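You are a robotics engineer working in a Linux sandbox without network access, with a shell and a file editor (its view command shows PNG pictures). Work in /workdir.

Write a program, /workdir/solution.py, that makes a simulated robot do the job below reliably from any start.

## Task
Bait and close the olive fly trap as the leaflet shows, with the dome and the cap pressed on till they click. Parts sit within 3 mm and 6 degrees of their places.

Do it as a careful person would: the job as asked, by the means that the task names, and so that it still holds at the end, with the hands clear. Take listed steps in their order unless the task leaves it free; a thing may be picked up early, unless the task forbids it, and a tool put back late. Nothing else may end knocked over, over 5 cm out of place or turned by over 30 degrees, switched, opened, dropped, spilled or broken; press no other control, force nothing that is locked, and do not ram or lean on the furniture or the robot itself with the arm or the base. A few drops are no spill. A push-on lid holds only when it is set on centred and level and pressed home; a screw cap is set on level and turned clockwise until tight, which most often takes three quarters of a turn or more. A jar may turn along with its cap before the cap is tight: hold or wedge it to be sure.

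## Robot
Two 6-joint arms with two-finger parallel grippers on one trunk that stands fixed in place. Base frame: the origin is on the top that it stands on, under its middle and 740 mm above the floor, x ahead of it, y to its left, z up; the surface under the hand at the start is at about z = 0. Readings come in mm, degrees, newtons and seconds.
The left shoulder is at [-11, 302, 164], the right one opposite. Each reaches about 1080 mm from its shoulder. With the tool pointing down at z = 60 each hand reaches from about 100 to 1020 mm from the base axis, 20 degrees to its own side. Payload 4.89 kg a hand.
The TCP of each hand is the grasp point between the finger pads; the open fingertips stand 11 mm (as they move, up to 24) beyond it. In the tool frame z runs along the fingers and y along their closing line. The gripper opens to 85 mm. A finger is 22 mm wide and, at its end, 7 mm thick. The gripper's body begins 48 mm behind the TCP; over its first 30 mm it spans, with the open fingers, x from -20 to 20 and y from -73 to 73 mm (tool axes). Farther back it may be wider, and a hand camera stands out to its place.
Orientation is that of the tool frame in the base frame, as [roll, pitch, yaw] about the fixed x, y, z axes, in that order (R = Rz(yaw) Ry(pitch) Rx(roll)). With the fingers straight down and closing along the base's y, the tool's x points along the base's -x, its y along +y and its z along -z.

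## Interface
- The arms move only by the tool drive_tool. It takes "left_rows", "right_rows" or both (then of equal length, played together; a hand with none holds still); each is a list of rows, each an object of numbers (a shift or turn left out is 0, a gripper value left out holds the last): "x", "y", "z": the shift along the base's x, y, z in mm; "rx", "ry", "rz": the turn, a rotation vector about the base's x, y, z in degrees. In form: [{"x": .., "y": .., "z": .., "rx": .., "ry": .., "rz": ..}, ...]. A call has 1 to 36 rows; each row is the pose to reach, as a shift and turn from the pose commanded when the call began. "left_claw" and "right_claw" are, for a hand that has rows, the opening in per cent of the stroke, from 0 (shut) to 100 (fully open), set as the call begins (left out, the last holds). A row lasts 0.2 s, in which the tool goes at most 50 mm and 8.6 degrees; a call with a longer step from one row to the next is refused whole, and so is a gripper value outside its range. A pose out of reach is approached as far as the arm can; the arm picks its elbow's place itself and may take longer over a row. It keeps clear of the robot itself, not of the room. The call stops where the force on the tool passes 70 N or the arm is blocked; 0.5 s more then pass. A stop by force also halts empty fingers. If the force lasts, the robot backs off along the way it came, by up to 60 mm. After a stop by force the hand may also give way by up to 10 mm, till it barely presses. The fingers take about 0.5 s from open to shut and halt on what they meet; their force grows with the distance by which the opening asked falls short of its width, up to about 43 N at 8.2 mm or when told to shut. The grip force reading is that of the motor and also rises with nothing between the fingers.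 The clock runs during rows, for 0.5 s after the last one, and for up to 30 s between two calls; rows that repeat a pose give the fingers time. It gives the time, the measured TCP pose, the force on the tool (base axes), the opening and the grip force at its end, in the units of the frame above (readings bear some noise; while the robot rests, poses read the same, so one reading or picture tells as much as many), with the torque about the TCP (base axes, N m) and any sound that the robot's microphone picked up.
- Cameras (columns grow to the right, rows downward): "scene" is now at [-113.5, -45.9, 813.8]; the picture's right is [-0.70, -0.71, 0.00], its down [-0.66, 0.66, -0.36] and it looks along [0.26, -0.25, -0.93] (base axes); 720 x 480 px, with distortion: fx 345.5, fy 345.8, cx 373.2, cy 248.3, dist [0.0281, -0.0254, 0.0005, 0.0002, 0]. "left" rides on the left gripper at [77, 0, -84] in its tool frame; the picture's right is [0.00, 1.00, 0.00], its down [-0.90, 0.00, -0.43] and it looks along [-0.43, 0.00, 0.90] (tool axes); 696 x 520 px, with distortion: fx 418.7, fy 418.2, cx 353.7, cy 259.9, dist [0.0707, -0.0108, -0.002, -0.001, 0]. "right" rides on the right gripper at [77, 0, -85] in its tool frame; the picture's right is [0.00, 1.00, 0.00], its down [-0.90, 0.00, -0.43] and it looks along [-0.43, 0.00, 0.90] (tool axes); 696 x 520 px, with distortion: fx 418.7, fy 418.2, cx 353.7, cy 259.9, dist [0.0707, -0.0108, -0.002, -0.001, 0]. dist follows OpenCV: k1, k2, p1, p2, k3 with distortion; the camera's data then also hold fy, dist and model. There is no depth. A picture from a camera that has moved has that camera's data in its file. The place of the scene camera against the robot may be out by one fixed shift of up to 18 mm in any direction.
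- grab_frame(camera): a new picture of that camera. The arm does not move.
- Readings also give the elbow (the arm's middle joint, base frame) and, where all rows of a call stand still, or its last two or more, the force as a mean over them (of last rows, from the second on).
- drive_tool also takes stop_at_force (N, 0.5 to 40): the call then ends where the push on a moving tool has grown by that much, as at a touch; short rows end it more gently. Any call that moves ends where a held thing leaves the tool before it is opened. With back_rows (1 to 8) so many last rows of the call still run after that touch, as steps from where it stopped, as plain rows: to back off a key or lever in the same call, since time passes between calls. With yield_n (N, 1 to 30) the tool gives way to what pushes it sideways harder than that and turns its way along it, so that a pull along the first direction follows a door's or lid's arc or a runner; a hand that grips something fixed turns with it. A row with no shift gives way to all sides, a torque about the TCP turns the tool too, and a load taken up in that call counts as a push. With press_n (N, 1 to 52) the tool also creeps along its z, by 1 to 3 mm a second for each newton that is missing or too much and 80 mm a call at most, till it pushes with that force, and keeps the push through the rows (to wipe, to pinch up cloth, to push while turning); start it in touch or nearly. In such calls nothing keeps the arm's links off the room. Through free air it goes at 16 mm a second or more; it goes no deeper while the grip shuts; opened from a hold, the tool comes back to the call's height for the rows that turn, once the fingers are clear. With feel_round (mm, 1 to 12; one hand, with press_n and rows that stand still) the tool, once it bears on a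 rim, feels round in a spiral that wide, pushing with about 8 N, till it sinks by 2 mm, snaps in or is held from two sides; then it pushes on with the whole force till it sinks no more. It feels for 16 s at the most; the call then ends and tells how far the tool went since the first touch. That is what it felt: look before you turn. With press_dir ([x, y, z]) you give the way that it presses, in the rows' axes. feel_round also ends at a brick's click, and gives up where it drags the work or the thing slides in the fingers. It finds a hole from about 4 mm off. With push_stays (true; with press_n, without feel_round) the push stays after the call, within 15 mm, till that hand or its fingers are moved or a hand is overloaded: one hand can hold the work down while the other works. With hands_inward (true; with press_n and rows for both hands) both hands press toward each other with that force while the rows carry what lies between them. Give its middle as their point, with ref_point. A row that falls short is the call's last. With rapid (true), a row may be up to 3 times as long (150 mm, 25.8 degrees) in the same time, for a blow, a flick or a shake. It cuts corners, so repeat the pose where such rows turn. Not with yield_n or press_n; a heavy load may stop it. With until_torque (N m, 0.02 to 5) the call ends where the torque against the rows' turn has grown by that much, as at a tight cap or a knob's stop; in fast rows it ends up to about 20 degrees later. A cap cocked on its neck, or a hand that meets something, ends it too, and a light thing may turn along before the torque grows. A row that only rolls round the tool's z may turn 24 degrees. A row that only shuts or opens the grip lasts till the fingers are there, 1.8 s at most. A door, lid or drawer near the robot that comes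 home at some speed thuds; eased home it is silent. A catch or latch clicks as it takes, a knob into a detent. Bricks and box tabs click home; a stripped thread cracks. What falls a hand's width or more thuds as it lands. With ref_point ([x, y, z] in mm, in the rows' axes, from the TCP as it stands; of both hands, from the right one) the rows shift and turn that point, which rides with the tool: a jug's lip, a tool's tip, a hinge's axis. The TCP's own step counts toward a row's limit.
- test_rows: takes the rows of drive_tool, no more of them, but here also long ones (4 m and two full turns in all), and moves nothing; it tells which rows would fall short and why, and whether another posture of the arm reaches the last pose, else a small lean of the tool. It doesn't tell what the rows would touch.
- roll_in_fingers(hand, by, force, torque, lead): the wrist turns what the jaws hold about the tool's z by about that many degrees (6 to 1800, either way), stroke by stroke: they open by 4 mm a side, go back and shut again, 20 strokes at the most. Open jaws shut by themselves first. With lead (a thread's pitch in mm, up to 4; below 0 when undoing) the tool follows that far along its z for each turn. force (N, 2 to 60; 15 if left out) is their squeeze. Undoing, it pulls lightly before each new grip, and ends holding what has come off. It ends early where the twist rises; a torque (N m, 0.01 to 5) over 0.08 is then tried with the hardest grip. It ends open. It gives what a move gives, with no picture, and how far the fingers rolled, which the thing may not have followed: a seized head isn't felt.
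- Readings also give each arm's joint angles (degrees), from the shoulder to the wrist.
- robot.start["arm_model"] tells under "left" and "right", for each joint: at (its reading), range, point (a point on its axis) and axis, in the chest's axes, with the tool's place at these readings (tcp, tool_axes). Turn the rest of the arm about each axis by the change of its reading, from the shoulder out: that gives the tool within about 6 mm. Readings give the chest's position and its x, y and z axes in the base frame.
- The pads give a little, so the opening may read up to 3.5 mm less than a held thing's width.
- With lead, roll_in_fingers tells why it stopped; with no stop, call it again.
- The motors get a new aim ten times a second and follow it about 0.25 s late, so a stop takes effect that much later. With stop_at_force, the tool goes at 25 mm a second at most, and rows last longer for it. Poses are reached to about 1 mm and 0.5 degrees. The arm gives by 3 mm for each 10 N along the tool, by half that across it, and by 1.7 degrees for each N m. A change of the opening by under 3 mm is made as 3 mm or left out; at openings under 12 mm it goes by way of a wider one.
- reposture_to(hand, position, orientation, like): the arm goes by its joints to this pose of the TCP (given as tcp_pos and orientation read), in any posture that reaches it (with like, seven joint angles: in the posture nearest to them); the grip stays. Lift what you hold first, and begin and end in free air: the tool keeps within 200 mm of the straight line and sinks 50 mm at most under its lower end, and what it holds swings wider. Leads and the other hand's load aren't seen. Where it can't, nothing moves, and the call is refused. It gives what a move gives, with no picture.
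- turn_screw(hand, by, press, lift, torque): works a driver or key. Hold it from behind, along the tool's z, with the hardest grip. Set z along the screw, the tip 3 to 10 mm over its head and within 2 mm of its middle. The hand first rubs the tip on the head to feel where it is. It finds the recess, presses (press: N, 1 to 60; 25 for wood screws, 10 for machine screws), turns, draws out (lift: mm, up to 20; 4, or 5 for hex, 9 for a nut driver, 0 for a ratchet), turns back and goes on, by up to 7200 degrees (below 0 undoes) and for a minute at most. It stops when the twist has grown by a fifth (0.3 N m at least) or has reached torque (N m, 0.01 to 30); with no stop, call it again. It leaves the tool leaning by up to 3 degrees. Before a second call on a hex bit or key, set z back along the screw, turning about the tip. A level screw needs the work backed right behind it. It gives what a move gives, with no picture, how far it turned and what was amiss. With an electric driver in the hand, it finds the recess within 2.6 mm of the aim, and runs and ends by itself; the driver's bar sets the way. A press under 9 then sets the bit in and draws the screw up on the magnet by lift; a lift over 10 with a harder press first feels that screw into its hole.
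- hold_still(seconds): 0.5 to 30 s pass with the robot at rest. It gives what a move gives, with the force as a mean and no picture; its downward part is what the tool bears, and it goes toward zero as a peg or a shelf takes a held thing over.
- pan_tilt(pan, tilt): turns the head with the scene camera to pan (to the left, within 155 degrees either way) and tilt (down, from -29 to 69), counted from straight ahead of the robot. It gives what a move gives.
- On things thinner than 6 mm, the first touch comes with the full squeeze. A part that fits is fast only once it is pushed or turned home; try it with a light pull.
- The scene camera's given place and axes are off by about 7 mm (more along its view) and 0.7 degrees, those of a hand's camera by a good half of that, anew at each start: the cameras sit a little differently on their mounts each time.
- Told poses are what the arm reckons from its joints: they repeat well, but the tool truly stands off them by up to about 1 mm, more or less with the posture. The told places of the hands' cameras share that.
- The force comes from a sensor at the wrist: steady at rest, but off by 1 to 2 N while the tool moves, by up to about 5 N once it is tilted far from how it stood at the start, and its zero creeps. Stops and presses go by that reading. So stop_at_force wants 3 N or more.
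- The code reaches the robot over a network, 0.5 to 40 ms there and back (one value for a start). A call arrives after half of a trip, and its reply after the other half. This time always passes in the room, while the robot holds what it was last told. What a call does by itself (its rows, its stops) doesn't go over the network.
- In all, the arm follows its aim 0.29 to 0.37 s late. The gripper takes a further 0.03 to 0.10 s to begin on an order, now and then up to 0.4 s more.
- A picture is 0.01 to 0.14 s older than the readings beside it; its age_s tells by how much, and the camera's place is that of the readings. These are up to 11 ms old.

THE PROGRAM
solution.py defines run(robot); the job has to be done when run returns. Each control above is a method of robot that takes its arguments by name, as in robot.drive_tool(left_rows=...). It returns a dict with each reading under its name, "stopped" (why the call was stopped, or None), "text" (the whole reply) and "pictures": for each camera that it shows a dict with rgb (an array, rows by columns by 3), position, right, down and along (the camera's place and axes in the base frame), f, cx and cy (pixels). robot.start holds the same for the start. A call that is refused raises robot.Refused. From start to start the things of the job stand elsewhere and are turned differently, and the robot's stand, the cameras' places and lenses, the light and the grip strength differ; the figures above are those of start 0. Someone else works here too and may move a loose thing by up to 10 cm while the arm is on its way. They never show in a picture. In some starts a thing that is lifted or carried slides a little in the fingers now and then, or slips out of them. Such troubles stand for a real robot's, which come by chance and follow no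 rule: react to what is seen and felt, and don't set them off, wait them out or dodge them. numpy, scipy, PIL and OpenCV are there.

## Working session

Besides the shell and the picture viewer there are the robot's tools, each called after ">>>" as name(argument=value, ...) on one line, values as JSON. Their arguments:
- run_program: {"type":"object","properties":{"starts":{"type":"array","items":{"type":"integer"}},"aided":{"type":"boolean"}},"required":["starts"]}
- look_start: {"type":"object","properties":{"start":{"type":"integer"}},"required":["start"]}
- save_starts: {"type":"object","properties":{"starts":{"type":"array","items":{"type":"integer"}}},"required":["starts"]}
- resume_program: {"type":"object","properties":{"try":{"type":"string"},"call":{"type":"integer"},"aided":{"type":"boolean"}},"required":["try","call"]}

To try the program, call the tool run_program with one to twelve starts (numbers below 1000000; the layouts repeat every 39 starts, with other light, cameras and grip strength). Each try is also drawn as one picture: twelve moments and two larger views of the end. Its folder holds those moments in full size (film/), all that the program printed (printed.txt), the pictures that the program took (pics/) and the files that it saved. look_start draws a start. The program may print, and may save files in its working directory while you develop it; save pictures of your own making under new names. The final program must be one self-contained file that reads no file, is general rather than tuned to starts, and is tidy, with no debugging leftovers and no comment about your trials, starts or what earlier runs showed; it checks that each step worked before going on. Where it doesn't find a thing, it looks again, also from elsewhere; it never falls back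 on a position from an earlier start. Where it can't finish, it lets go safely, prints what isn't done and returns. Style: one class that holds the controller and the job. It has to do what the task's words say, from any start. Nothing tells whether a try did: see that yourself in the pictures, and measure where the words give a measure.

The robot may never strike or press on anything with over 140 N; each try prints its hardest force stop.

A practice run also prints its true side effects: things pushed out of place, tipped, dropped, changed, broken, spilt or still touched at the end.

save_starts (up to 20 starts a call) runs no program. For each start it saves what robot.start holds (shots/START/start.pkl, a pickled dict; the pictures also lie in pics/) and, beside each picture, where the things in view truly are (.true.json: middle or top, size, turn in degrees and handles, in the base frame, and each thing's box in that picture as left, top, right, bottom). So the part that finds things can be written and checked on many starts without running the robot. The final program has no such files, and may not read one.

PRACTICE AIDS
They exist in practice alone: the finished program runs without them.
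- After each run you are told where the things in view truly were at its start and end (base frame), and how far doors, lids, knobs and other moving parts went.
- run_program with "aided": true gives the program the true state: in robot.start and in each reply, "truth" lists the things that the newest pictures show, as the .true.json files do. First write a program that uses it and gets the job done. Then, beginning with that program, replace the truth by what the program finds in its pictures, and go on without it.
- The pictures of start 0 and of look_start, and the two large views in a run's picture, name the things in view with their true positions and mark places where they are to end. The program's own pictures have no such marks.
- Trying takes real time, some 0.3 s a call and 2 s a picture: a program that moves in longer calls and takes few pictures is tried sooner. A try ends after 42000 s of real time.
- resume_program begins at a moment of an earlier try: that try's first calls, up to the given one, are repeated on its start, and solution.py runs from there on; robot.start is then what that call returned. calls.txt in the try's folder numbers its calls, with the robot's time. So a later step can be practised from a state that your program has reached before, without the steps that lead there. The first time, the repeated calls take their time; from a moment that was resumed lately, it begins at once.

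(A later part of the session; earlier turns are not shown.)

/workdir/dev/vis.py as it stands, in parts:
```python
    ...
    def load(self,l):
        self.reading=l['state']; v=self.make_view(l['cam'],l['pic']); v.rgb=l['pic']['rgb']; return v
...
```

```bash
cd /workdir; cat dev/p2_see.py
```

```text
    # ------------------------------------------------------------------ seeing

    def make_view(self, camera, picture):
        """A picture with its camera, its colour masks and the pixels free of the fingers."""
        left, _, right = np.linalg.svd(np.column_stack([picture[k] for k in ('right', 'down', 'along')]))
        rgb = cv2.GaussianBlur(np.asarray(picture['rgb'], np.float32), (0, 0), 0.7)
        view = SimpleNamespace(
            camera=camera, place=np.array(picture['position'], float), axes=left @ right,
            focus=np.array([picture['f'], picture['fy']]), dist=picture['dist'],
            centre=np.array([picture['cx'], picture['cy']]), tone=np.sqrt(rgb + 6))
        r, g, b = np.log(rgb + 6).transpose(2, 0, 1)
        warm, gold = r - g, g - b
        wood = (warm > 0.12) & (warm < 0.5) & (gold > 0.25) & (gold < 0.9) & (g > 4.2)
        if wood.mean() > 0.1:
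            self.wood[camera] = np.median(warm[wood]), np.median(gold[wood])
        warm, gold = warm - self.wood[camera][0], gold - self.wood[camera][1]
        view.masks = {
            'wood': (warm + gold > -0.25) & (warm > -0.13) & (warm < 0.4) & (gold < 0.6),
            'white': (warm + gold < -0.35) & (warm > -0.42) & (warm < 0) & (g > 4.0),
            'green': warm < -0.55,
            'red': (warm > 0.5) & (warm - gold > 0.55),
            'print': gold - warm > 0.17}
        solid = ((gold > 0.6) & (warm > -0.4) & (warm < 0.45)).astype(np.uint8)
        for outline in cv2.findContours(solid, cv2.RETR_EXTERNAL, cv2.CHAIN_APPROX_SIMPLE)[0]:
            cv2.fillConvexPoly(solid, cv2.convexHull(outline), 1)
        view.masks['yellow'] = solid > 0
        view.free = np.ones(g.shape, np.uint8)
        if camera != 'scene':
            place, axes = self.measured(camera)
            opening = self.reading[camera + '_opening']
            y, z = opening / 2, fingertip(opening)
            corners = np.array([(x, *corner) for x in (-12, 12) for corner in (
                (y - 1, z + 1), (y + 9, z + 1), (y + 20, z - 14), (75, -40), (y - 1, -40))])
            for side in (1, -1):
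                pixels = self.project(view, place + (corners * [1, side, 1]) @ axes.T)
                cv2.fillConvexPoly(view.free, cv2.convexHull(pixels.astype(np.int32)), 0)
        return view

    def eye(self, view, mount=None):
        """Place and axes of a view's camera, with the error of its mount taken out."""
        mount = self.mounts[view.camera] if mount is None else mount
        if view.camera == 'scene':
            return view.place + mount[:3], view.axes
        return view.place + view.axes @ mount[:3], view.axes @ turn(mount[3:], 1)

    def project(self, view, points, mount=None):
        place, axes = self.eye(view, mount)
        local = (points - place) @ axes
        flat = np.clip(local[..., :2] / np.maximum(local[..., 2:], 1), -2, 2)
        x, y = flat[..., 0], flat[..., 1]
        k1, k2, p1, p2, k3 = view.dist
        rr = np.minimum(x * x + y * y, 2)
        gain = 1 + rr * (k1 + rr * (k2 + rr * k3))
        return view.centre + view.focus * np.stack(
            [x * gain + 2 * p1 * x * y + p2 * (rr + 2 * x * x),
             y * gain + 2 * p2 * x * y + p1 * (rr + 2 * y * y)], -1)

    @staticmethod
    def sample(image, pixels):
        """Values of an image at pixels given as rows by columns by 2; zero outside it."""
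        return cv2.remap(image.astype(np.float32), pixels.astype(np.float32), None, cv2.INTER_LINEAR)

    def silhouette(self, view, part):
        """Convex outline of a part in a view."""
        rings = np.concatenate([r * bearing(np.arange(0, 360, 15)) + z * UP for r, z in SECTIONS[part.kind]])
        pixels = self.project(view, part.foot + rings @ upright_to(part.axis).T)
        return cv2.convexHull(pixels.astype(np.float32))[:, 0]

    def overlap(self, view, part):
        """How a part's outline covers the pixels of its colour; None if it is mostly unseen."""
        outline = self.silhouette(view, part)
        area = cv2.contourArea(outline)
        band = int(np.clip(np.sqrt(area) / 6, 2, 20) + 0.5)
        low = np.maximum(outline.min(0).astype(int) - band - 1, 0)
        high = np.maximum(outline.max(0).astype(int) + band + 2, 0)
        window = np.s_[low[1]:high[1], low[0]:high[0]]
        free = view.free[window] > 0
        if area < 10 or free.sum() < area / 2:
            return None
        shape = cv2.fillConvexPoly(np.zeros(free.shape, np.uint8), ((outline - low) * 16).astype(np.int32), 1, shift=4)
        grown = cv2.distanceTransform(1 - shape, cv2.DIST_L2, 3) <= band
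        inside, around = free & (shape > 0), free & grown & (shape == 0)
        colour, wood = view.masks[COLOURS[part.kind]][window], view.masks['wood'][window]
        if inside.sum() < area / 2 or not around.any():
            return None
        core = cv2.distanceTransform(shape, cv2.DIST_L2, 3) > band
        blob = (colour & grown | core) & free
        drift = np.argwhere(blob).mean(0) - np.argwhere(inside).mean(0) if blob.any() else np.zeros(2)
        return SimpleNamespace(
            score=colour[inside].mean() - colour[around].mean(), drift=drift[::-1],
            seen=inside.sum() / area, bare=wood[inside].mean(), ground=wood[around].mean())

    def centre_on(self, view, part):
        """Slide a part level until its outline covers its colour; gives it with its overlap."""
        for _ in range(10):
            cover = self.overlap(view, part)
            if cover is None or np.linalg.norm(cover.drift) < 0.25:
                break
            pixels = self.project(view, middle(part) + np.array([[0, 0, 0], [1, 0, 0], [0, 1, 0]]))
            step = np.linalg.lstsq((pixels[1:] - pixels[0]).T, cover.drift, rcond=None)[0]
            part = part_at(part.kind, part.foot + np.r_[step, 0], part.axis)
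        part.cover = cover
        return part

    def spot(self, view, kind, floor=0):
        """All the parts of one kind that a view shows standing at a height, best first."""
        radius, height = extent(kind)
        cell = max(2.5, radius / 10)
        x, y = np.meshgrid(np.arange(-250, 850, cell), np.arange(-800, 750, cell))
        grid = np.stack([x, y, np.full(x.shape, floor + height * 0.45)], -1)
        plan = self.sample(view.masks[COLOURS[kind]] * view.free, self.project(view, grid))
        spread = radius / cell
        blobs = cv2.GaussianBlur(plan, (0, 0), spread * 0.6) - cv2.GaussianBlur(plan, (0, 0), spread * 1.5)
        peaks = (blobs > 0.2) & (blobs == cv2.dilate(blobs, np.ones((9, 9))))
        found = [self.centre_on(view, part_at(kind, [*at[:2], floor]))
                 for at in grid[peaks][np.argsort(-blobs[peaks])][:25]]
        found = [p for p in found if p.cover and p.cover.score > 0.55 and p.cover.ground > 0.4]
        return sorted(found, key=lambda p: -p.cover.score)

    def spot_leaflet(self, view):
        """Middle of the leaflet's front edge, the way it leans back, and how well that fits."""
        printed = [(-150, 195), (-49, 193), (52, 180), (153, 180), (-150, 48), (-49, 46), (52, 55), (153, 45)]
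        blank = [(s, t) for s in (-200, -100, 0, 103, 203) for t in (15, 100, 165)]
        marks = {'print': [(t / 2, -s, t * 0.866) for s, t in printed],
                 'white': [(t / 2, -s, t * 0.866) for s, t in blank],
                 'wood': [(-20, s, 0) for s in range(-200, 201, 50)]}
        soft = {name: cv2.GaussianBlur(view.masks[name].astype(np.float32), (0, 0), 2.5) for name in marks}

        def best(xs, ys, yaws):
            feet = np.stack(np.meshgrid(xs, ys, [0]), -1).reshape(-1, 1, 3)
            scores = np.array([sum(
                self.sample(soft[name], self.project(view, feet + points @ turn(UP, yaw).T)).mean(1)
                for name, points in marks.items()) for yaw in yaws])
            i, j = np.unravel_index(scores.argmax(), scores.shape)
            return feet[j, 0], yaws[i], scores[i, j] / 3

        foot, yaw, _ = best(np.arange(200, 750, 16), np.arange(-500, 500, 16), np.arange(-60, 80, 5))
        steps = np.arange(-15, 16, 3)
        foot, yaw, score = best(foot[0] + steps, foot[1] + steps, yaw + steps / 3)
        return SimpleNamespace(foot=foot, back=bearing(yaw), score=score)

    @staticmethod
    def edges(part, eye):
        """Points and directions, in the part's own frame, of the edges that an eye can see."""
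        section = np.array(SECTIONS[part.kind], float)
        run = np.roll(section, -1, 0) - section
        normal = unit(run[:, ::-1] * [1, -1])
        eye = (eye - part.foot) @ upright_to(part.axis)
        away, toward = np.hypot(*eye[:2]) + 1e-6, direction(eye)
        lean = normal[:, 1] * (eye[2] - section[:, 1]) - normal[:, 0] * section[:, 0]
        points, ways = [], []
        for i, (r, z) in enumerate(section):
            angles = np.arange(0, 360, 4 if r > 30 else 7.5)
            before, after = (normal[j, 0] * away * np.cos(np.radians(angles)) + lean[j] > 0 for j in (i - 1, i))
            sharp = normal[i] @ normal[i - 1] < 0.5
            convex = run[i - 1, 0] * run[i, 1] > run[i - 1, 1] * run[i, 0]
            angles = toward + angles[((before != after) | (before & sharp)) & convex & (r > 0)]
            points.append(r * bearing(angles) + z * UP)
            ways.append(bearing(angles + 90))
            length = np.linalg.norm(run[i])
            if length > 3 and r > 0 and abs(lean[i]) < abs(normal[i, 0]) * away:
                along = section[i] + np.arange(1, length - 0.9, 2)[:, None] * run[i] / length
                for side in (1, -1):
                    out = bearing(toward + side * np.degrees(np.arccos(-lean[i] / normal[i, 0] / away)))
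                    points.append(along[:, :1] * out + along[:, 1:] * UP)
                    ways.append(np.tile((run[i, 0] * out + run[i, 1] * UP) / length, (len(along), 1)))
        points, ways = np.concatenate(points), np.concatenate(ways)
        seen = ~TrapJob.hidden(part.kind, points, eye)
        return points[seen], ways[seen]

    @staticmethod
    def hidden(kind, points, eye):
        """Which points a part hides from an eye, all in the part's own frame."""
        solid = cv2.fillPoly(np.zeros((420, 300), np.uint8), [np.int32(np.array(SECTIONS[kind]) * 4) + [0, 8]], 1)
        rays = points[:, None] + unit(eye - points)[:, None] * np.arange(2, 100, 1.5)[:, None]
        cells = np.stack([np.hypot(rays[..., 0], rays[..., 1]), rays[..., 2] + 2], -1) * 4
        return TrapJob.sample(cv2.erode(solid, np.ones((3, 3))), cells).max(1) > 0.5

    def trace(self, view, part, reach, others=()):
        """Pair the part's edge points with the picture's edges, up to some mm away."""
        eye = self.eye(view)[0]
        local, ways = self.edges(part, eye)
        axes = upright_to(part.axis)
        points = part.foot + local @ axes.T
        pixels = self.project(view, points)
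        normals = unit(self.project(view, points + 0.1 * ways @ axes.T) - pixels)[:, ::-1] * [1, -1]
        reach = max(reach * view.focus[0] / np.linalg.norm(middle(part) - eye), 1.5)
        steps = np.arange(-reach - 1.5, reach + 1.6, 0.5)
        lines = pixels[:, None] + normals[:, None] * steps[:, None]
        tone = sum(self.sample(view.tone, lines + k * normals[:, None, ::-1] * [1, -1]) for k in (-1, 0, 1)) / 3
        change = tone[:, 4:] - tone[:, :-4]
        slope = np.linalg.norm(change - 0.6 * change.mean(2, keepdims=True), axis=2)
        steps, inner = steps[3:-3], slope[:, 1:-1]
        crest = (inner >= slope[:, :-2]) & (inner > slope[:, 2:])
        worth = crest * np.minimum(inner, 1.5) * np.exp(-(steps / reach) ** 2)
        rows, k = np.arange(len(points)), worth.argmax(1)
        a, b, c = slope[rows, k], slope[rows, k + 1], slope[rows, k + 2]
        shift = steps[k] + 0.25 * (c - a) / np.maximum(2 * b - a - c, 1e-6)
        usable = self.sample(view.free, lines[:, [0, -1]]).min(1) > 0.99
        for other in others:
            frame = upright_to(other.axis)
            usable &= ~self.hidden(other.kind, (points - other.foot) @ frame, (eye - other.foot) @ frame)
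        weight = np.clip(b / 0.8, 0, 1) * (worth[rows, k] > 0.08)
        return SimpleNamespace(
            local=local[usable], normals=normals[usable], weight=weight[usable],
            pixels=(pixels + normals * np.clip(shift, -reach, reach)[:, None])[usable])

    def refine(self, views, part, slack, reaches=(4, 2, 1), others=(), frame=np.eye(3),
               mount_slack=(0,) * 6):
        """Fit a part's edges to views of one camera, and that camera's mount where it has slack.

        The slack says how far the part may be off: along the frame's x, y, z and tipped about
        its x and y.
        The fitted part carries the share of its edges that the pictures bear out.
        """
        camera, pivot = views[0].camera, middle(part)
        slack = np.r_[slack, mount_slack]
        free, start = slack > 0, self.mounts[camera]

        def unpack(values):
            change = np.zeros(11)
            change[free] = values * slack[free]
            tip = turn(frame[:, :2] @ change[3:5], 1)
            foot = pivot + frame @ change[:3] + tip @ (part.foot - pivot)
            return part_at(part.kind, foot, tip @ part.axis), start + change[5:]

        def misses(values):
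            moved, mount = unpack(values)
            axes = upright_to(moved.axis)
            return np.concatenate([
                ((self.project(view, moved.foot + t.local @ axes.T, mount) - t.pixels) * t.normals).sum(1)
                for view, t in zip(views, traces)])

        values, fitted = np.zeros(free.sum()), part
        for reach in reaches:
            traces = [self.trace(view, fitted, reach, others) for view in views]
            weight = np.concatenate([t.weight for t in traces])
            for scale in (2 * reach, reach, reach):
                trust = weight / np.sqrt(1 + (misses(values) / scale) ** 2) / (1 + reach)
                values = least_squares(lambda v: np.r_[misses(v) * trust, v], values, method='lm').x
            fitted, self.mounts[camera] = unpack(values)
        fitted.borne_out = np.sum((abs(misses(values)) < 1.2) & (weight > 0.2))
        fitted.support = fitted.borne_out / max(len(weight), 20)
        return fitted

    def cup_angle(self, view, bowl):
        """Bearing of one of the bowl's three cups, by their bright rims or the tablets in them."""
        angles = np.arange(0, 360, 2)
        centres = (bowl.foot + CUP_RING * bearing(angles))[:, None]
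        ring = bearing(np.arange(0, 360, 20))
        eye = self.eye(view)[0] - bowl.foot
        light = np.log(view.tone[..., 0])
        white = view.masks['white']

        def read(image, radius, height):
            return self.sample(image, self.project(view, centres + radius * ring + height * UP))

        rims = (centres + 12.3 * ring + 12 * UP - bowl.foot).reshape(-1, 3)
        seen = ~self.hidden('bowl', rims, eye).reshape(len(angles), -1) & (read(view.free & ~white, 12.3, 12) > 0.99)
        rise = read(light, 12.3, 12) - (read(light, 8, 8) + read(light, 16, 12)) / 2
        evidence = (np.clip(rise, -0.12, 0.12) * seen).mean(1) + 0.1 * read(white & view.free, 7, 26).mean(1)
        angle = angles[evidence.reshape(3, -1).sum(0).argmax()]
        sure, turns = [1e-3], [0]
        for about in angle + np.array([0, 120, 240]):
            if read(white & view.free, 7, 26)[about // 2].mean() < 0.3:
                cup = self.refine([view], part_at('cup', self.cup_place(bowl, about)), (0.3, 3, 0, 0, 0),
                                  (1.5, 1, 0.7), [bowl], turn(UP, about))
                sure.append(cup.borne_out * (cup.support > 0.45))
                turns.append(wrap(direction(cup.foot - bowl.foot) - about))
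        return angle + np.average(turns, weights=sure)

    @staticmethod
    def cup_place(bowl, angle):
        return bowl.foot + CUP_RING * bearing(angle) + 4 * UP

    def loop_angle(self, view, cap):
        """Bearing of the plane of the cap's hanging loop."""
        angles, around = np.arange(0, 180, 2), np.radians(np.arange(-30, 211, 10))[:, None]
        axes = upright_to(cap.axis)
        level = (bearing(angles) @ axes.T)[:, None]
        out = level * np.cos(around) + cap.axis * np.sin(around)
        core = cap.foot + 47 * cap.axis + 8.5 * out
        side = unit(np.cross(cap.axis * np.cos(around) - level * np.sin(around), core - self.eye(view)[0]))
        score = 0
        for sign in (1, -1):
            inner, outer = (self.sample(view.tone, self.project(view, core + sign * r * side)) for r in (2, 3))
            score = score + np.minimum(np.linalg.norm(outer - inner, axis=2), 1.5).mean(1)
        return angles[(score + np.roll(score, 1) + np.roll(score, -1)).argmax()]
```

```bash
cd /workdir; cat dev/base.py; cat dev/kin.py; cat dev/vis.py
```

```text
import numpy as np, pickle, json
from scipy.spatial.transform import Rotation as Rot
DOWN=np.diag([-1.,1,-1])
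def Rz(a): return Rot.from_euler('z',a,degrees=True).as_matrix()
def Ry(a): return Rot.from_euler('y',a,degrees=True).as_matrix()
def Rx(a): return Rot.from_euler('x',a,degrees=True).as_matrix()
class X:
    def __init__(s,robot):
        s.r=robot; s.last=robot.start; s.n=0; s.log=[]
        s.cmd={h:s.pose(h) for h in ('left','right')}
        s.truth={}
        s.note(robot.start)
    def note(s,r):
        for t in (r.get('truth') or []):
            s.truth.setdefault(t['name'],[])
            L=s.truth[t['name']]
            L[:]=[u for u in L if np.linalg.norm(np.subtract(u['centre'],t['centre']))>5]+[t]
    def pose(s,h):
        return np.array(s.last[h+'_tcp_pos'],float),Rot.from_euler('xyz',s.last[h+'_orientation'],degrees=True).as_matrix()
    def move(s,h,p=None,R=None,step=45,claw=None,hold=0,verbose=True,**kw):
        p0,R0=s.cmd[h]
        p=p0 if p is None else np.array(p,float); R=R0 if R is None else R
        rv=Rot.from_matrix(R@R0.T).as_rotvec(degrees=True); d=p-p0
        n=max(1,int(np.ceil(max(np.linalg.norm(d)/step,np.linalg.norm(rv)/8))))
        rows=[dict(zip(('x','y','z','rx','ry','rz'),map(float,np.r_[d,rv]*min(1,(i+1)/n)))) for i in range(n+hold)]
        a={h+'_rows':rows}
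        if claw is not None: a[h+'_claw']=claw
        r=s.r.drive_tool(**a,**kw); s.last=r; s.note(r)
        s.cmd[h]=(p,R)
        q,Q=s.pose(h)
        if r['stopped'] or np.linalg.norm(q-p)>5: s.cmd[h]=(q,Q)
        if verbose: print('move',h,p.round(1),'->',q,r[h+'_orientation'],'F',r[h+'_ft_force'],'open',r[h+'_opening'],r[h+'_finger_force'],'J',r[h+'_joint angles'],'stop',r['stopped'],'t',r['time'],'pics',list(r.get('pictures') or []))
        return r
    def grab(s,c,tag=''):
        r=s.r.grab_frame(camera=c); s.note(r)
        s.log.append(dict(tag=tag,cam=c,pic=r['pictures'][c],state={k:v for k,v in s.last.items() if k!='pictures'},truth=r.get('truth')))
        return r
    def dump(s):
        pickle.dump(s.log,open('log.pkl','wb'))
import numpy as np
from scipy.spatial.transform import Rotation as Rot
J6=[0,1,3,4,5,6]
def fk(am,q):
    R=np.eye(3); t=np.zeros(3); pts=[]; axs=[]
    for k,j in enumerate(J6):
        p=np.array(am['point'][j]); a=np.array(am['axis'][j]); a=a/np.linalg.norm(a)
        pts.append(R@p+t); axs.append(R@a)
        Q=Rot.from_rotvec(a*(q[k]-am['at'][j]),degrees=True).as_matrix()
        t=t+R@(p-Q@p); R=R@Q
    return R@np.array(am['tcp'])+t+[0,0,164],R@np.array(am['tool_axes']).T,np.array(pts)+[0,0,164],np.array(axs)
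def jac(am,q):
    p,R,pts,axs=fk(am,q)
    return np.vstack([np.cross(axs,p-pts).T*np.pi/180,axs.T])
import sys; sys.path.insert(0,'/workdir/dev')
src=open('/workdir/dev/p0_head.py').read()+'''class TrapJob:
    def __init__(self):
        self.mounts={c:np.zeros(6) for c in ('left','right','scene')}; self.wood={c:(.24,.41) for c in self.mounts}
    def measured(self,h):
        return np.array(self.reading[h+'_tcp_pos']),Rotation.from_euler('xyz',self.reading[h+'_orientation'],degrees=True).as_matrix()
    def load(self,l):
        self.reading=l['state']; v=self.make_view(l['cam'],l['pic']); v.rgb=l['pic']['rgb']; return v
'''+open('/workdir/dev/p2_see.py').read()
exec(compile(src,'sol','exec'))
def overlay(J,v,parts,size=520,others=()):
    pts=np.concatenate([J.silhouette(v,p) for p in parts]); c=(pts.min(0)+pts.max(0))/2; h=(pts.max(0)-pts.min(0)).max()/2+8; s=size/2/h
    M=np.array([[s,0,size/2-s*c[0]],[0,s,size/2-s*c[1]]]); im=cv2.warpAffine(np.ascontiguousarray(v.rgb[:,:,::-1]),M,(size,size),flags=cv2.INTER_CUBIC)
    im=(255*(im/255.)**.7).astype(np.uint8)
    for p in parts:
        t=J.trace(v,p,1,[o for o in others if o is not p]); uv=J.project(v,p.foot+t.local@upright_to(p.axis).T)
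        for q,m,w in zip(uv,((uv-t.pixels)*t.normals).sum(1),t.weight):
            cv2.circle(im,tuple(((q-c)*s+size/2).round().astype(int)),1,(255,0,0) if abs(m)<1.2 and w>.2 else (255,0,255),-1)
    return im
def sheet(ims,cols):
    while len(ims)%cols: ims.append(ims[0]*0)
    cv2.imwrite('/workdir/dev/sheet.jpg',np.vstack([np.hstack(ims[i:i+cols]) for i in range(0,len(ims),cols)]),[1,92])
```

```bash
cd /workdir; cat dev/e8.py; cat dev/data.py; cat dev/t1.py; cat dev/t5.py; cat dev/sheet.py; python3 -c "
import pickle
s=pickle.load(open('shots/0/start.pkl','rb'))
print(s.keys()); 
import json
print(json.dumps(s['arm_model'],default=lambda x:x.tolist()))
print({k:v for k,v in s['pictures']['scene'].items() if k!='rgb'})
"
```

```text
def run(robot):
    x=X(robot)
    def polar(h,head,a,z,twist):
        s=1 if h=='right' else -1
        B=np.array([60,-420*s]); p0,R0=x.cmd[h]
        d=p0[:2]-B; a0=np.sqrt(d@d-127**2); h0=np.degrees(np.arctan2(d[1],d[0])-s*np.arctan2(127,a0))
        y0=np.degrees(np.arctan2(-R0[1,0],-R0[0,0])); t0=y0-h0
        n=int(max(abs(head-h0)/5,abs(a-a0)/30,abs(z-p0[2])/30,abs(head+twist-y0)/8))+1
        rows=[]
        for t in np.arange(1,n+1)/n:
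            H=h0+(head-h0)*t; A=a0+(a-a0)*t
            p=np.r_[B+Rz(H)[:2,:2]@[A,127*s],p0[2]+(z-p0[2])*t]; R=Rz(H+t0+(twist-t0)*t)@DOWN
            rv=Rot.from_matrix(R@R0.T).as_rotvec(degrees=True)
            rows.append(dict(zip(('x','y','z','rx','ry','rz'),map(float,np.r_[p-p0,rv]))))
        r=robot.drive_tool(**{h+'_rows':rows}); x.last=r; x.cmd[h]=(p,R)
        if r['stopped']: print(h,r['stopped'])
    for h in ('right','left'):
        p=x.cmd[h][0]; x.move(h,[p[0],p[1],450],verbose=False)
    polar('right',-80,440,450,0); polar('right',-160,440,450,0)
    x.move('left',[364,116,620],Rz(-28)@DOWN,verbose=False)
    for pan,tilt in ((0,62),(-45,69),(40,69)):
        robot.pan_tilt(pan=pan,tilt=tilt); x.grab('scene')
    x.grab('left')
    x.dump()
import glob,pickle,re,numpy as np
KIND={'fly trap bowl':'bowl','bait tablet':'tablet','lure basket':'basket','scent lure':'lure','clear trap dome':'dome','hanger cap':'cap','leaflet':'leaflet'}
def scans():
    out=[]
    for f in sorted(glob.glob('/workdir/runs/01[1-5]_start*/log.pkl')):
        out.append((int(re.search(r'start(\d+)',f).group(1)),pickle.load(open(f,'rb'))))
    return out
def layouts():
    """layout -> list of (kind, xy, yaw)"""
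    import json
    res={}
    def add(n,T):
        L=res.setdefault(n%39,[])
        for t in T:
            k=KIND.get(t['name'],t['name']); c=np.array(t['centre'][:2],float)
            if k!='tablet' and any(u[0]==k for u in L): continue
            if any(u[0]==k and np.linalg.norm(u[1]-c)<5 for u in L): continue
            L.append((k,c,t['yaw'] if 'yaw' in t else t.get('turn')))
    for n in range(40):
        for f in glob.glob(f'/workdir/shots/{n}/pics/*.true.json'):
            j=json.load(open(f)); add(n,j if isinstance(j,list) else j['things'])
    for n,L in scans():
        for l in L: add(n,l['truth'])
    return res
from vis import *; from data import *; import time
Lay=pickle.load(open('/workdir/dev/lay.pkl','rb'))
sc={}; 
for n,L in scans():
    J=TrapJob()
    for idx in (0,3):
        t0=time.time(); v=J.load(L[idx]); msg=''
        T=[(KIND.get(t['name']),np.array(t['centre'][:2])) for t in L[idx]['truth']]; used=set()
        for k in COLOURS:
            for p in J.spot(v,k):
                d=[np.linalg.norm(c-p.foot[:2]) if kk==k else 1e3 for kk,c in T]; i=np.argmin(d)
                if d[i]<40: used.add(i); sc.setdefault((k,idx),[]).append((p.cover.score,p.cover.ground,d[i]))
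                else: msg+=f' FP {k} {p.foot[:2].round()} {p.cover.score:.2f} {p.cover.ground:.2f};'
        if idx==0:
            msg+=''.join(f' MISS {k} {c};' for i,(k,c) in enumerate(T) if k in COLOURS and i not in used)
            lf=J.spot_leaflet(v); _,c,yaw=[u for u in Lay[n%39] if u[0]=='leaflet'][0]
            sc.setdefault(('leaf',0),[]).append((lf.score,abs(wrap(direction(lf.back)-yaw-90)),np.linalg.norm((lf.foot+96.5*lf.back)[:2]-c)))
        if msg: print(n,idx,msg,round(time.time()-t0,2))
for k in sorted(sc):
    r=np.array(sc[k]); print(k,len(r),*[np.percentile(r[:,i],[0,50,100]).round(2) for i in range(3)])
from vis import *; import pickle,itertools
J=TrapJob(); J.mounts['right']=np.array([-0.49,0.88,-5.38,0.14,0.34,-0.41]); D=[]
L=pickle.load(open('/workdir/runs/005_start3/log.pkl','rb'))
for i in (11,12,13):
    v=J.load(L[i]); D.append((v,J.refine([v],J.spot(v,'cap')[0],(5,5,0,0,0))))
def score(view,cap,angles,h,a,b,m):
    around=np.radians(np.arange(-30,211,10))[:,None]; level=bearing(angles)[:,None]
    core=cap.foot+h*UP+a*level*np.cos(around)+b*UP*np.sin(around)
    side=unit(np.cross(b*UP*np.cos(around)-a*level*np.sin(around),core-J.eye(view)[0])); s=0
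    for sign in (1,-1):
        i,o=(J.sample(view.tone,J.project(view,core+sign*r*side)) for r in (m-.4,m+.4)); s=s+np.minimum(np.linalg.norm(o-i,axis=2),1.5).mean(1)
    return s
R=sorted(((sum(score(v,c,np.array([127.]),*q)[0] for v,c in D),q) for q in itertools.product(np.arange(44,50,.5),np.arange(7,11,.5),np.arange(7,11,.5),np.arange(1.5,3.6,.25))),reverse=True)[:6]
for r in R: print(r)
for v,c in D:
    s=score(v,c,np.arange(180.),*R[0][1]); print(s.argmax(),s[::6].round(2))
import sys,cv2,numpy as np,pickle
# sheet.py run idx,idx,.. cols [rot] [scale]
L=pickle.load(open(sys.argv[1]+'/log.pkl','rb'))
idx=[int(i) for i in sys.argv[2].split(',')] if sys.argv[2]!='all' else range(len(L))
cols=int(sys.argv[3]); rot=len(sys.argv)>4 and sys.argv[4]=='1'; sc=float(sys.argv[5]) if len(sys.argv)>5 else 1
ims=[]
for i in idx:
    im=L[i]['pic']['rgb'][:,:,::-1]
    if rot: im=im[::-1,::-1]
    im=cv2.resize(np.ascontiguousarray(im),(int(696*sc),int(520*sc)),interpolation=cv2.INTER_AREA if sc<1 else cv2.INTER_CUBIC)
    cv2.putText(im,f"{i} {L[i]['tag']}",(5,20),0,.6,(255,0,255),2); ims.append(im)
while len(ims)%cols: ims.append(ims[0]*0)
cv2.imwrite('dev/sheet.jpg',np.vstack([np.hstack(ims[i:i+cols]) for i in range(0,len(ims),cols)]),[1,93])
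dict_keys(['stopped', 'text', 'time', 'left_tcp_pos', 'left_orientation', 'left_ft_force', 'left_torque', 'left_opening', 'left_finger_force', 'left_joint angles', 'left_elbow', 'right_tcp_pos', 'right_orientation', 'right_ft_force', 'right_torque', 'right_opening', 'right_finger_force', 'right_joint angles', 'right_elbow', 'chest position', 'chest axes', 'head pan, tilt', 'pictures', 'arm_model'])
{"left": {"at": [31.04, 23.91, 0.0, 65.16, 89.12, 89.98, 31.06], "range": [[-170.0, 170.0], [-95.0, 112.0], [0.0, 0.0], [2.0, 164.0], [-66.0, 273.0], [-170.0, 170.0], [-175.0, 175.0]], "point": [[60.0, 420.0, 0.0], [-11.2, 301.8, 0.0], [-11.2, 301.8, 0.0], [203.9, 325.2, 388.6], [539.8, 123.1, 395.0], [474.3, 14.3, 395.0], [560.0, -37.4, 295.1]], "axis": [[0.0, 0.0, -1.0], [0.5157, 0.8568, 0.0], [0.0, 0.0, 0.0], [0.5157, 0.8568, 0.0], [-0.5157, -0.8568, 0.0], [0.8568, -0.5157, 0.0009], [-0.0006, 0.0008, 1.0]], "slides": [false, false, false, false, false, false, false], "tcp": [560.1, -37.5, 153.0], "tool_axes": [[-1.0, -0.0004, -0.0006], [-0.0004, 1.0, -0.0008], [0.0006, -0.0008, -1.0]]}, "right": {"at": [0.43, 14.54, 0.0, 84.4, 99.06, 90.05, 0.39], "range": [[-170.0, 170.0], [-95.0, 112.0], [0.0, 0.0], [2.0, 164.0], [-66.0, 273.0], [-170.0, 170.0], [-175.0, 175.0]], "point": [[60.0, -420.0, 0.0], [59.0, -282.0, 0.0], [59.0, -282.0, 0.0], [166.6, -412.2, 411.4], [553.8, -409.3, 350.5], [552.9, -282.3, 350.5], [653.1, -281.6, 250.8]], "axis": [[0.0, 0.0, 1.0], [-0.0076, 1.0, 0.0], [0.0, 0.0, 0.0], [-0.0076, 1.0, 0.0], [0.0076, -1.0, 0.0], [-1.0, -0.0076, -0.0022], [0.0022, -0.0009, -1.0]], "slides": [false, false, false, false, false, false, false], "tcp": [653.4, -281.7, 108.7], "tool_axes": [[-1.0, -0.0008, -0.0022], [-0.0008, 1.0, -0.0009], [0.0022, -0.0009, -1.0]]}}
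{'position': array([-113.5,  -45.9,  813.8]), 'right': array([-0.7032, -0.711 ,  0.    ]), 'down': array([-0.6627,  0.6554, -0.3624]), 'along': array([ 0.2576, -0.2548, -0.932 ]), 'f': 345.5, 'cx': 373.2, 'cy': 248.3, 'fy': 345.8, 'dist': array([ 0.0281, -0.0254,  0.0005,  0.0002,  0.    ]), 'model': 'radial', 'age_s': 0.02}
```

View /workdir/dev/layouts.png

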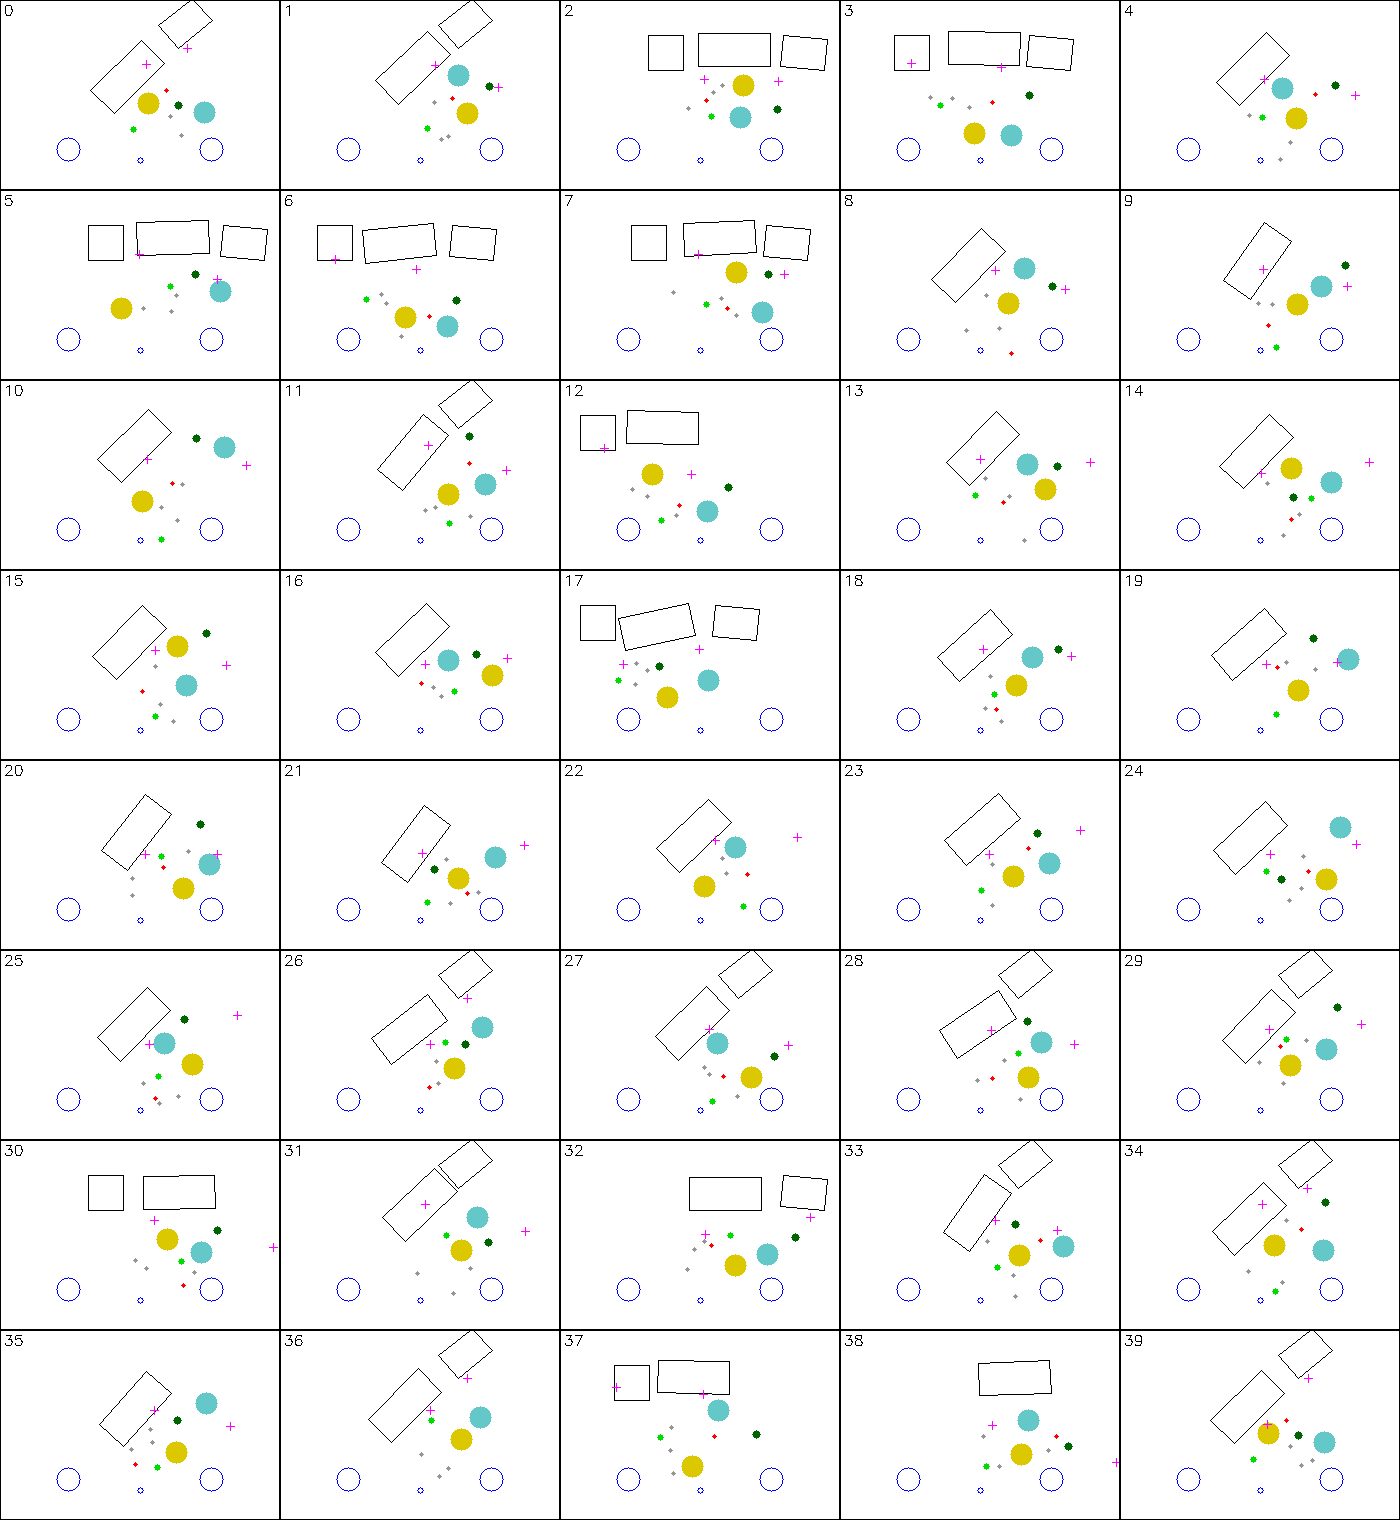

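View /workdir/start0/pics/000_scene.png

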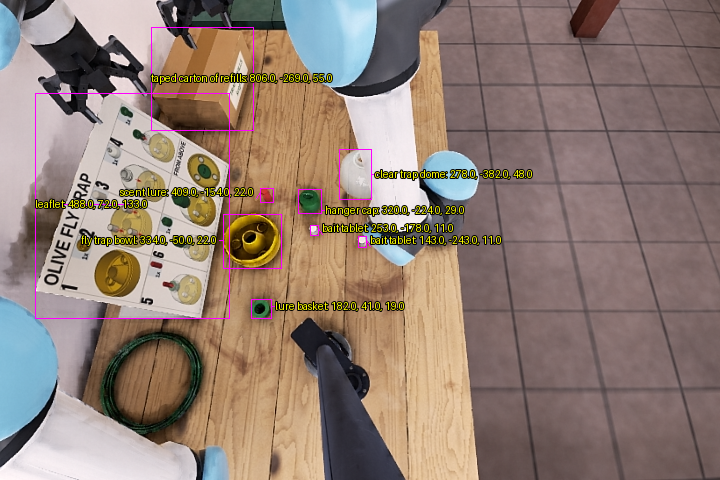

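```bash
cd /workdir; python3 - <<'E'
import pickle,numpy as np
L=pickle.load(open('dev/lay.pkl','rb'))
out=[]
for n in sorted(L):
    _,c,yaw=[u for u in L[n] if u[0]=='leaflet'][0]
    b=np.array([np.cos(np.radians(yaw+90)),np.sin(np.radians(yaw+90))]); f=c-96.5*b
    P=[(k,round(float((p-f)@b))) for k,p,_ in L[n] if k in('bowl','tablet','dome','basket','lure','cap')]
    C=[(round(float((p-f)@b)),round(float(np.cross(b,p-f)))) for k,p,_ in L[n] if 'carton' in k]
    print(n,round(yaw+90),max(P,key=lambda u:u[1]),C,end=' | ')
print(); print(L[0])
E
grep -h "stopped\|stop " runs/008_start3/printed.txt | cut -c1-260 | tail -5; cat runs/010_start0/printed.txt | head -20 | cut -c1-400
```

```text
0 45 ('bowl', -99) [(80, -466)] | 1 44 ('dome', -121) [(71, -406)] | 2 0 ('tablet', -110) [(82, -408)] | 3 -1 ('cap', -176) [(77, -386)] | 4 45 ('tablet', -86) [] | 5 2 ('cap', -123) [(54, -415)] | 6 6 ('tablet', -193) [(53, -430)] | 7 3 ('bowl', -111) [(49, -393)] | 8 46 ('tablet', -99) [] | 9 55 ('tablet', -49) [] | 10 45 ('cap', -130) [] | 11 50 ('cap', -97) [(47, -420)] | 12 -1 ('bowl', -180) [] | 13 45 ('tablet', -40) [] | 14 46 ('tablet', -79) [] | 15 46 ('tablet', -110) [] | 16 44 ('lure', -127) [] | 17 12 ('tablet', -86) [(24, -459)] | 18 42 ('tablet', -101) [] | 19 41 ('lure', -115) [] | 20 52 ('tablet', -47) [] | 21 53 ('cap', -78) [] | 22 44 ('tablet', -115) [] | 23 41 ('tablet', -100) [] | 24 43 ('basket', -112) [] | 25 45 ('cap', -90) [] | 26 38 ('basket', -95) [(155, -467)] | 27 44 ('dome', -92) [(92, -432)] | 28 34 ('cap', -50) [(191, -402)] | 29 46 ('tablet', -54) [(116, -418)] | 30 1 ('cap', -131) [] | 31 44 ('basket', -138) [(87, -365)] | 32 0 ('basket', -150) [(102, -459)] | 33 54 ('tablet', -51) [(39, -405)] | 34 44 ('tablet', -64) [(101, -467)] | 35 48 ('tablet',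 -48) [] | 36 45 ('basket', -76) [(63, -472)] | 37 -1 ('dome', -99) [] | 38 2 ('dome', -157) [] | 
[('bowl', array([334., -50.]), 142.0), ('tablet', array([ 253., -178.]), 36.0), ('tablet', array([ 143., -243.]), 36.0), ('basket', array([182.,  41.]), 4.0), ('lure', array([ 409., -154.]), -167.0), ('dome', array([ 278., -382.]), 21.0), ('cap', array([ 320., -224.]), -138.0), ('taped carton of refills', array([ 806., -269.]), -50.0), ('leaflet', array([488.,  72.]), -45.0), ('tablet', array([ 176., -306.]), 170.0)]
       {'stopped': None, 'time': 99.7, 'right_tcp_pos': [155.3, 29.2, 139.0], 'right_orientation': [180.0, 0.1, -90.0], 'right_ft_force': [-0.2, -0.6, 5.4], 'right_torque': [-0.06, 0.05, 0.01], 'right_opening': 50.8, 'right_finger_force': 6.1, 'stops so far': 
move right [154.5  29.6 151.7] -> [155.1  28.9 151.7] [180.0, 0.1, -90.0] F [0.3, 0.2, -0.1] open 50.8 5.0 J [61.1, -0.2, 0.0, 120.1, 120.1, 90.0, -29.0] stop None t 100.7 pics []
move right [154.5  29.6 151.7] -> [155.1  28.9 151.7] [180.0, 0.1, -90.0] F [0.4, 0.4, 0.1] open 72.9 0.1 J [61.1, -0.2, 0.0, 120.1, 120.1, 90.0, -29.0] stop None t 102.3 pics []
move right [154.5  29.6 206.7] -> [155.1  28.7 206.6] [-179.9, 0.1, -90.0] F [0.0, 0.3, -0.3] open 72.9 0.1 J [61.1, -3.8, 0.0, 114.7, 111.0, 90.0, -29.0] stop None t 103.6 pics []
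move right [154.5  29.6 300. ] -> [154.8  28.5 300. ] [-179.9, 0.2, -90.0] F [0.3, 0.7, -0.6] open 72.9 0.1 J [61.1, -7.0, 0.0, 103.5, 96.6, 90.0, -29.0] stop None t 104.9 pics []
move left [364. 116. 620.] -> [364.1 115.4 620.1] [179.9, 0.2, 152.1] F [0.0, 0.7, 0.0] open 85.3 0.1 J [27.0, 3.7, 0.0, 42.0, 46.0, 90.1, -1.0] stop None t 2.5 pics []
move right [ 480. -300.  300.] -> [ 480.  -300.3  300.4] [-180.0, 0.4, -180.0] F [0.1, -0.4, 0.5] open 85.3 0.1 J [-1.9, -10.2, 0.0, 106.2, 96.3, 90.0, -2.0] stop None t 4.1 pics []
base z 30 [(-165, 244), (-135, 244), (-105, 244), (-75, 244), (-45, 244), (0, 244), (45, 244), (75, 244), (105, 244), (135, 244), (165, 244)]  19, 20, 21, 22, 23, 24, 25, 26, 27, 28, 29, 30, 31, 32, 33, 34, 35, 36 (row 19: the arm would meet the robot's body; short by 4.0 mm and 0.0 degrees; no clear posture reaches the last pose from here)
base z 60 [(-165, 208), (-135, 208), (-105, 208), (-75, 214), (-45, 214), (0, 226), (45, 214), (75, 214), (105, 214), (135, 214), (165, 214)] ould fall short: row 24, 25, 26, 27, 28, 29, 30, 31, 32, 33, 34, 35, 36 (row 24: the arm would meet the robot's body; short by 4.0 mm and 0.0 degrees; no clear posture reaches the last pose from here)
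base z 110 [(-165, 190), (-135, 190), (-105, 208), (-75, 208), (-45, 190), (0, 214), (45, 190), (75, 208), (105, 208), (135, 184), (165, 190)] : the arm would meet the robot's body; short by 5.0 mm and 0.0 degrees; no clear posture reaches the last pose from here; it does with the tool turned by [-29.0, 8.0, 0.0] degrees about the base axes)
base z 150 [(-165, 166), (-135, 190), (-105, 202), (-75, 202), (-45, 178), (0, 184), (45, 190), (75, 202), (105, 202), (135, 184), (165, 166)] : the arm would meet the robot's body; short by 7.0 mm and 0.0 degrees; no clear posture reaches the last pose from here; it does with the tool turned by [-29.0, 8.0, 0.0] degrees about the base axes)
base z 200 [(-165, 166), (-135, 178), (-105, 190), (-75, 184), (-45, 178), (0, 154), (45, 178), (75, 190), (105, 184), (135, 178), (165, 160)]  the arm would meet the robot's body; short by 6.0 mm and 0.0 degrees; no clear posture reaches the last pose from here; it does with the tool turned by [-13.0, -8.0, 0.0] degrees about the base axes)
base z 300 [(-165, None), (-135, None), (-105, None), (-75, None), (-45, None), (0, None), (45, None), (75, None), (105, None), (135, None), (165, None)] every row is in reach
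mast z 30 bearing -100 [(-90, 105), (0, 170), (90, 105), (180, 70)]
mast z 30 bearing -60 [(-90, 105), (0, 105), (90, 105), (180, 65)]
mast z 30 bearing 0 [(-90, 105), (0, 105), (90, 105), (180, 65)]
mast z 30 bearing 50 [(-90, 105), (0, 105), (90, 105), (180, (1, ' row 2, 3, 30, 31, 32, 33, 34 (row 2: joint 6 at its end (1 is'))]
mast z 110 bearing -100 [(-90, 90), (0, 170), (90, 90), (180, 70)]
mast z 110 bearing -60 [(-90, 85), (0, 95), (90, 85), (180, 55)]
mast z 110 bearing 0 [(-90, 75), (0, 85), (90, 75), (180, 45)]
mast z 110 bearing 50 [(-90, 80), (0, 90), (90, 80), (180, (1, ' row 2, 3, 32, 33, 34 (row 2: joint 6 at its end (1 is at the '))]
mast z 200 bearing -100 [(-90, 75), (0, 170), (90, 75), (180, (None, ''))]
mast z 200 bearing -60 [(-90, 65), (0, (None, '')), (90, 65), (180, (None, ''))]
mast z 200 bearing 0 [(-90, 55), (0, 65), (90, 55), (180, (None, ''))]
mast z 200 bearing 50 [(-90, 60), (0, (None, '')), (90, 60), (180, (1, ' row 2, 3 (row 2: joint 6 at its end (1 is at the shoulder); s'))]<stdin>:8: DeprecationWarning: Arrays of 2-dimensional vectors are deprecated. Use arrays of 3-dimensional vectors instead. (deprecated in NumPy 2.0)
```

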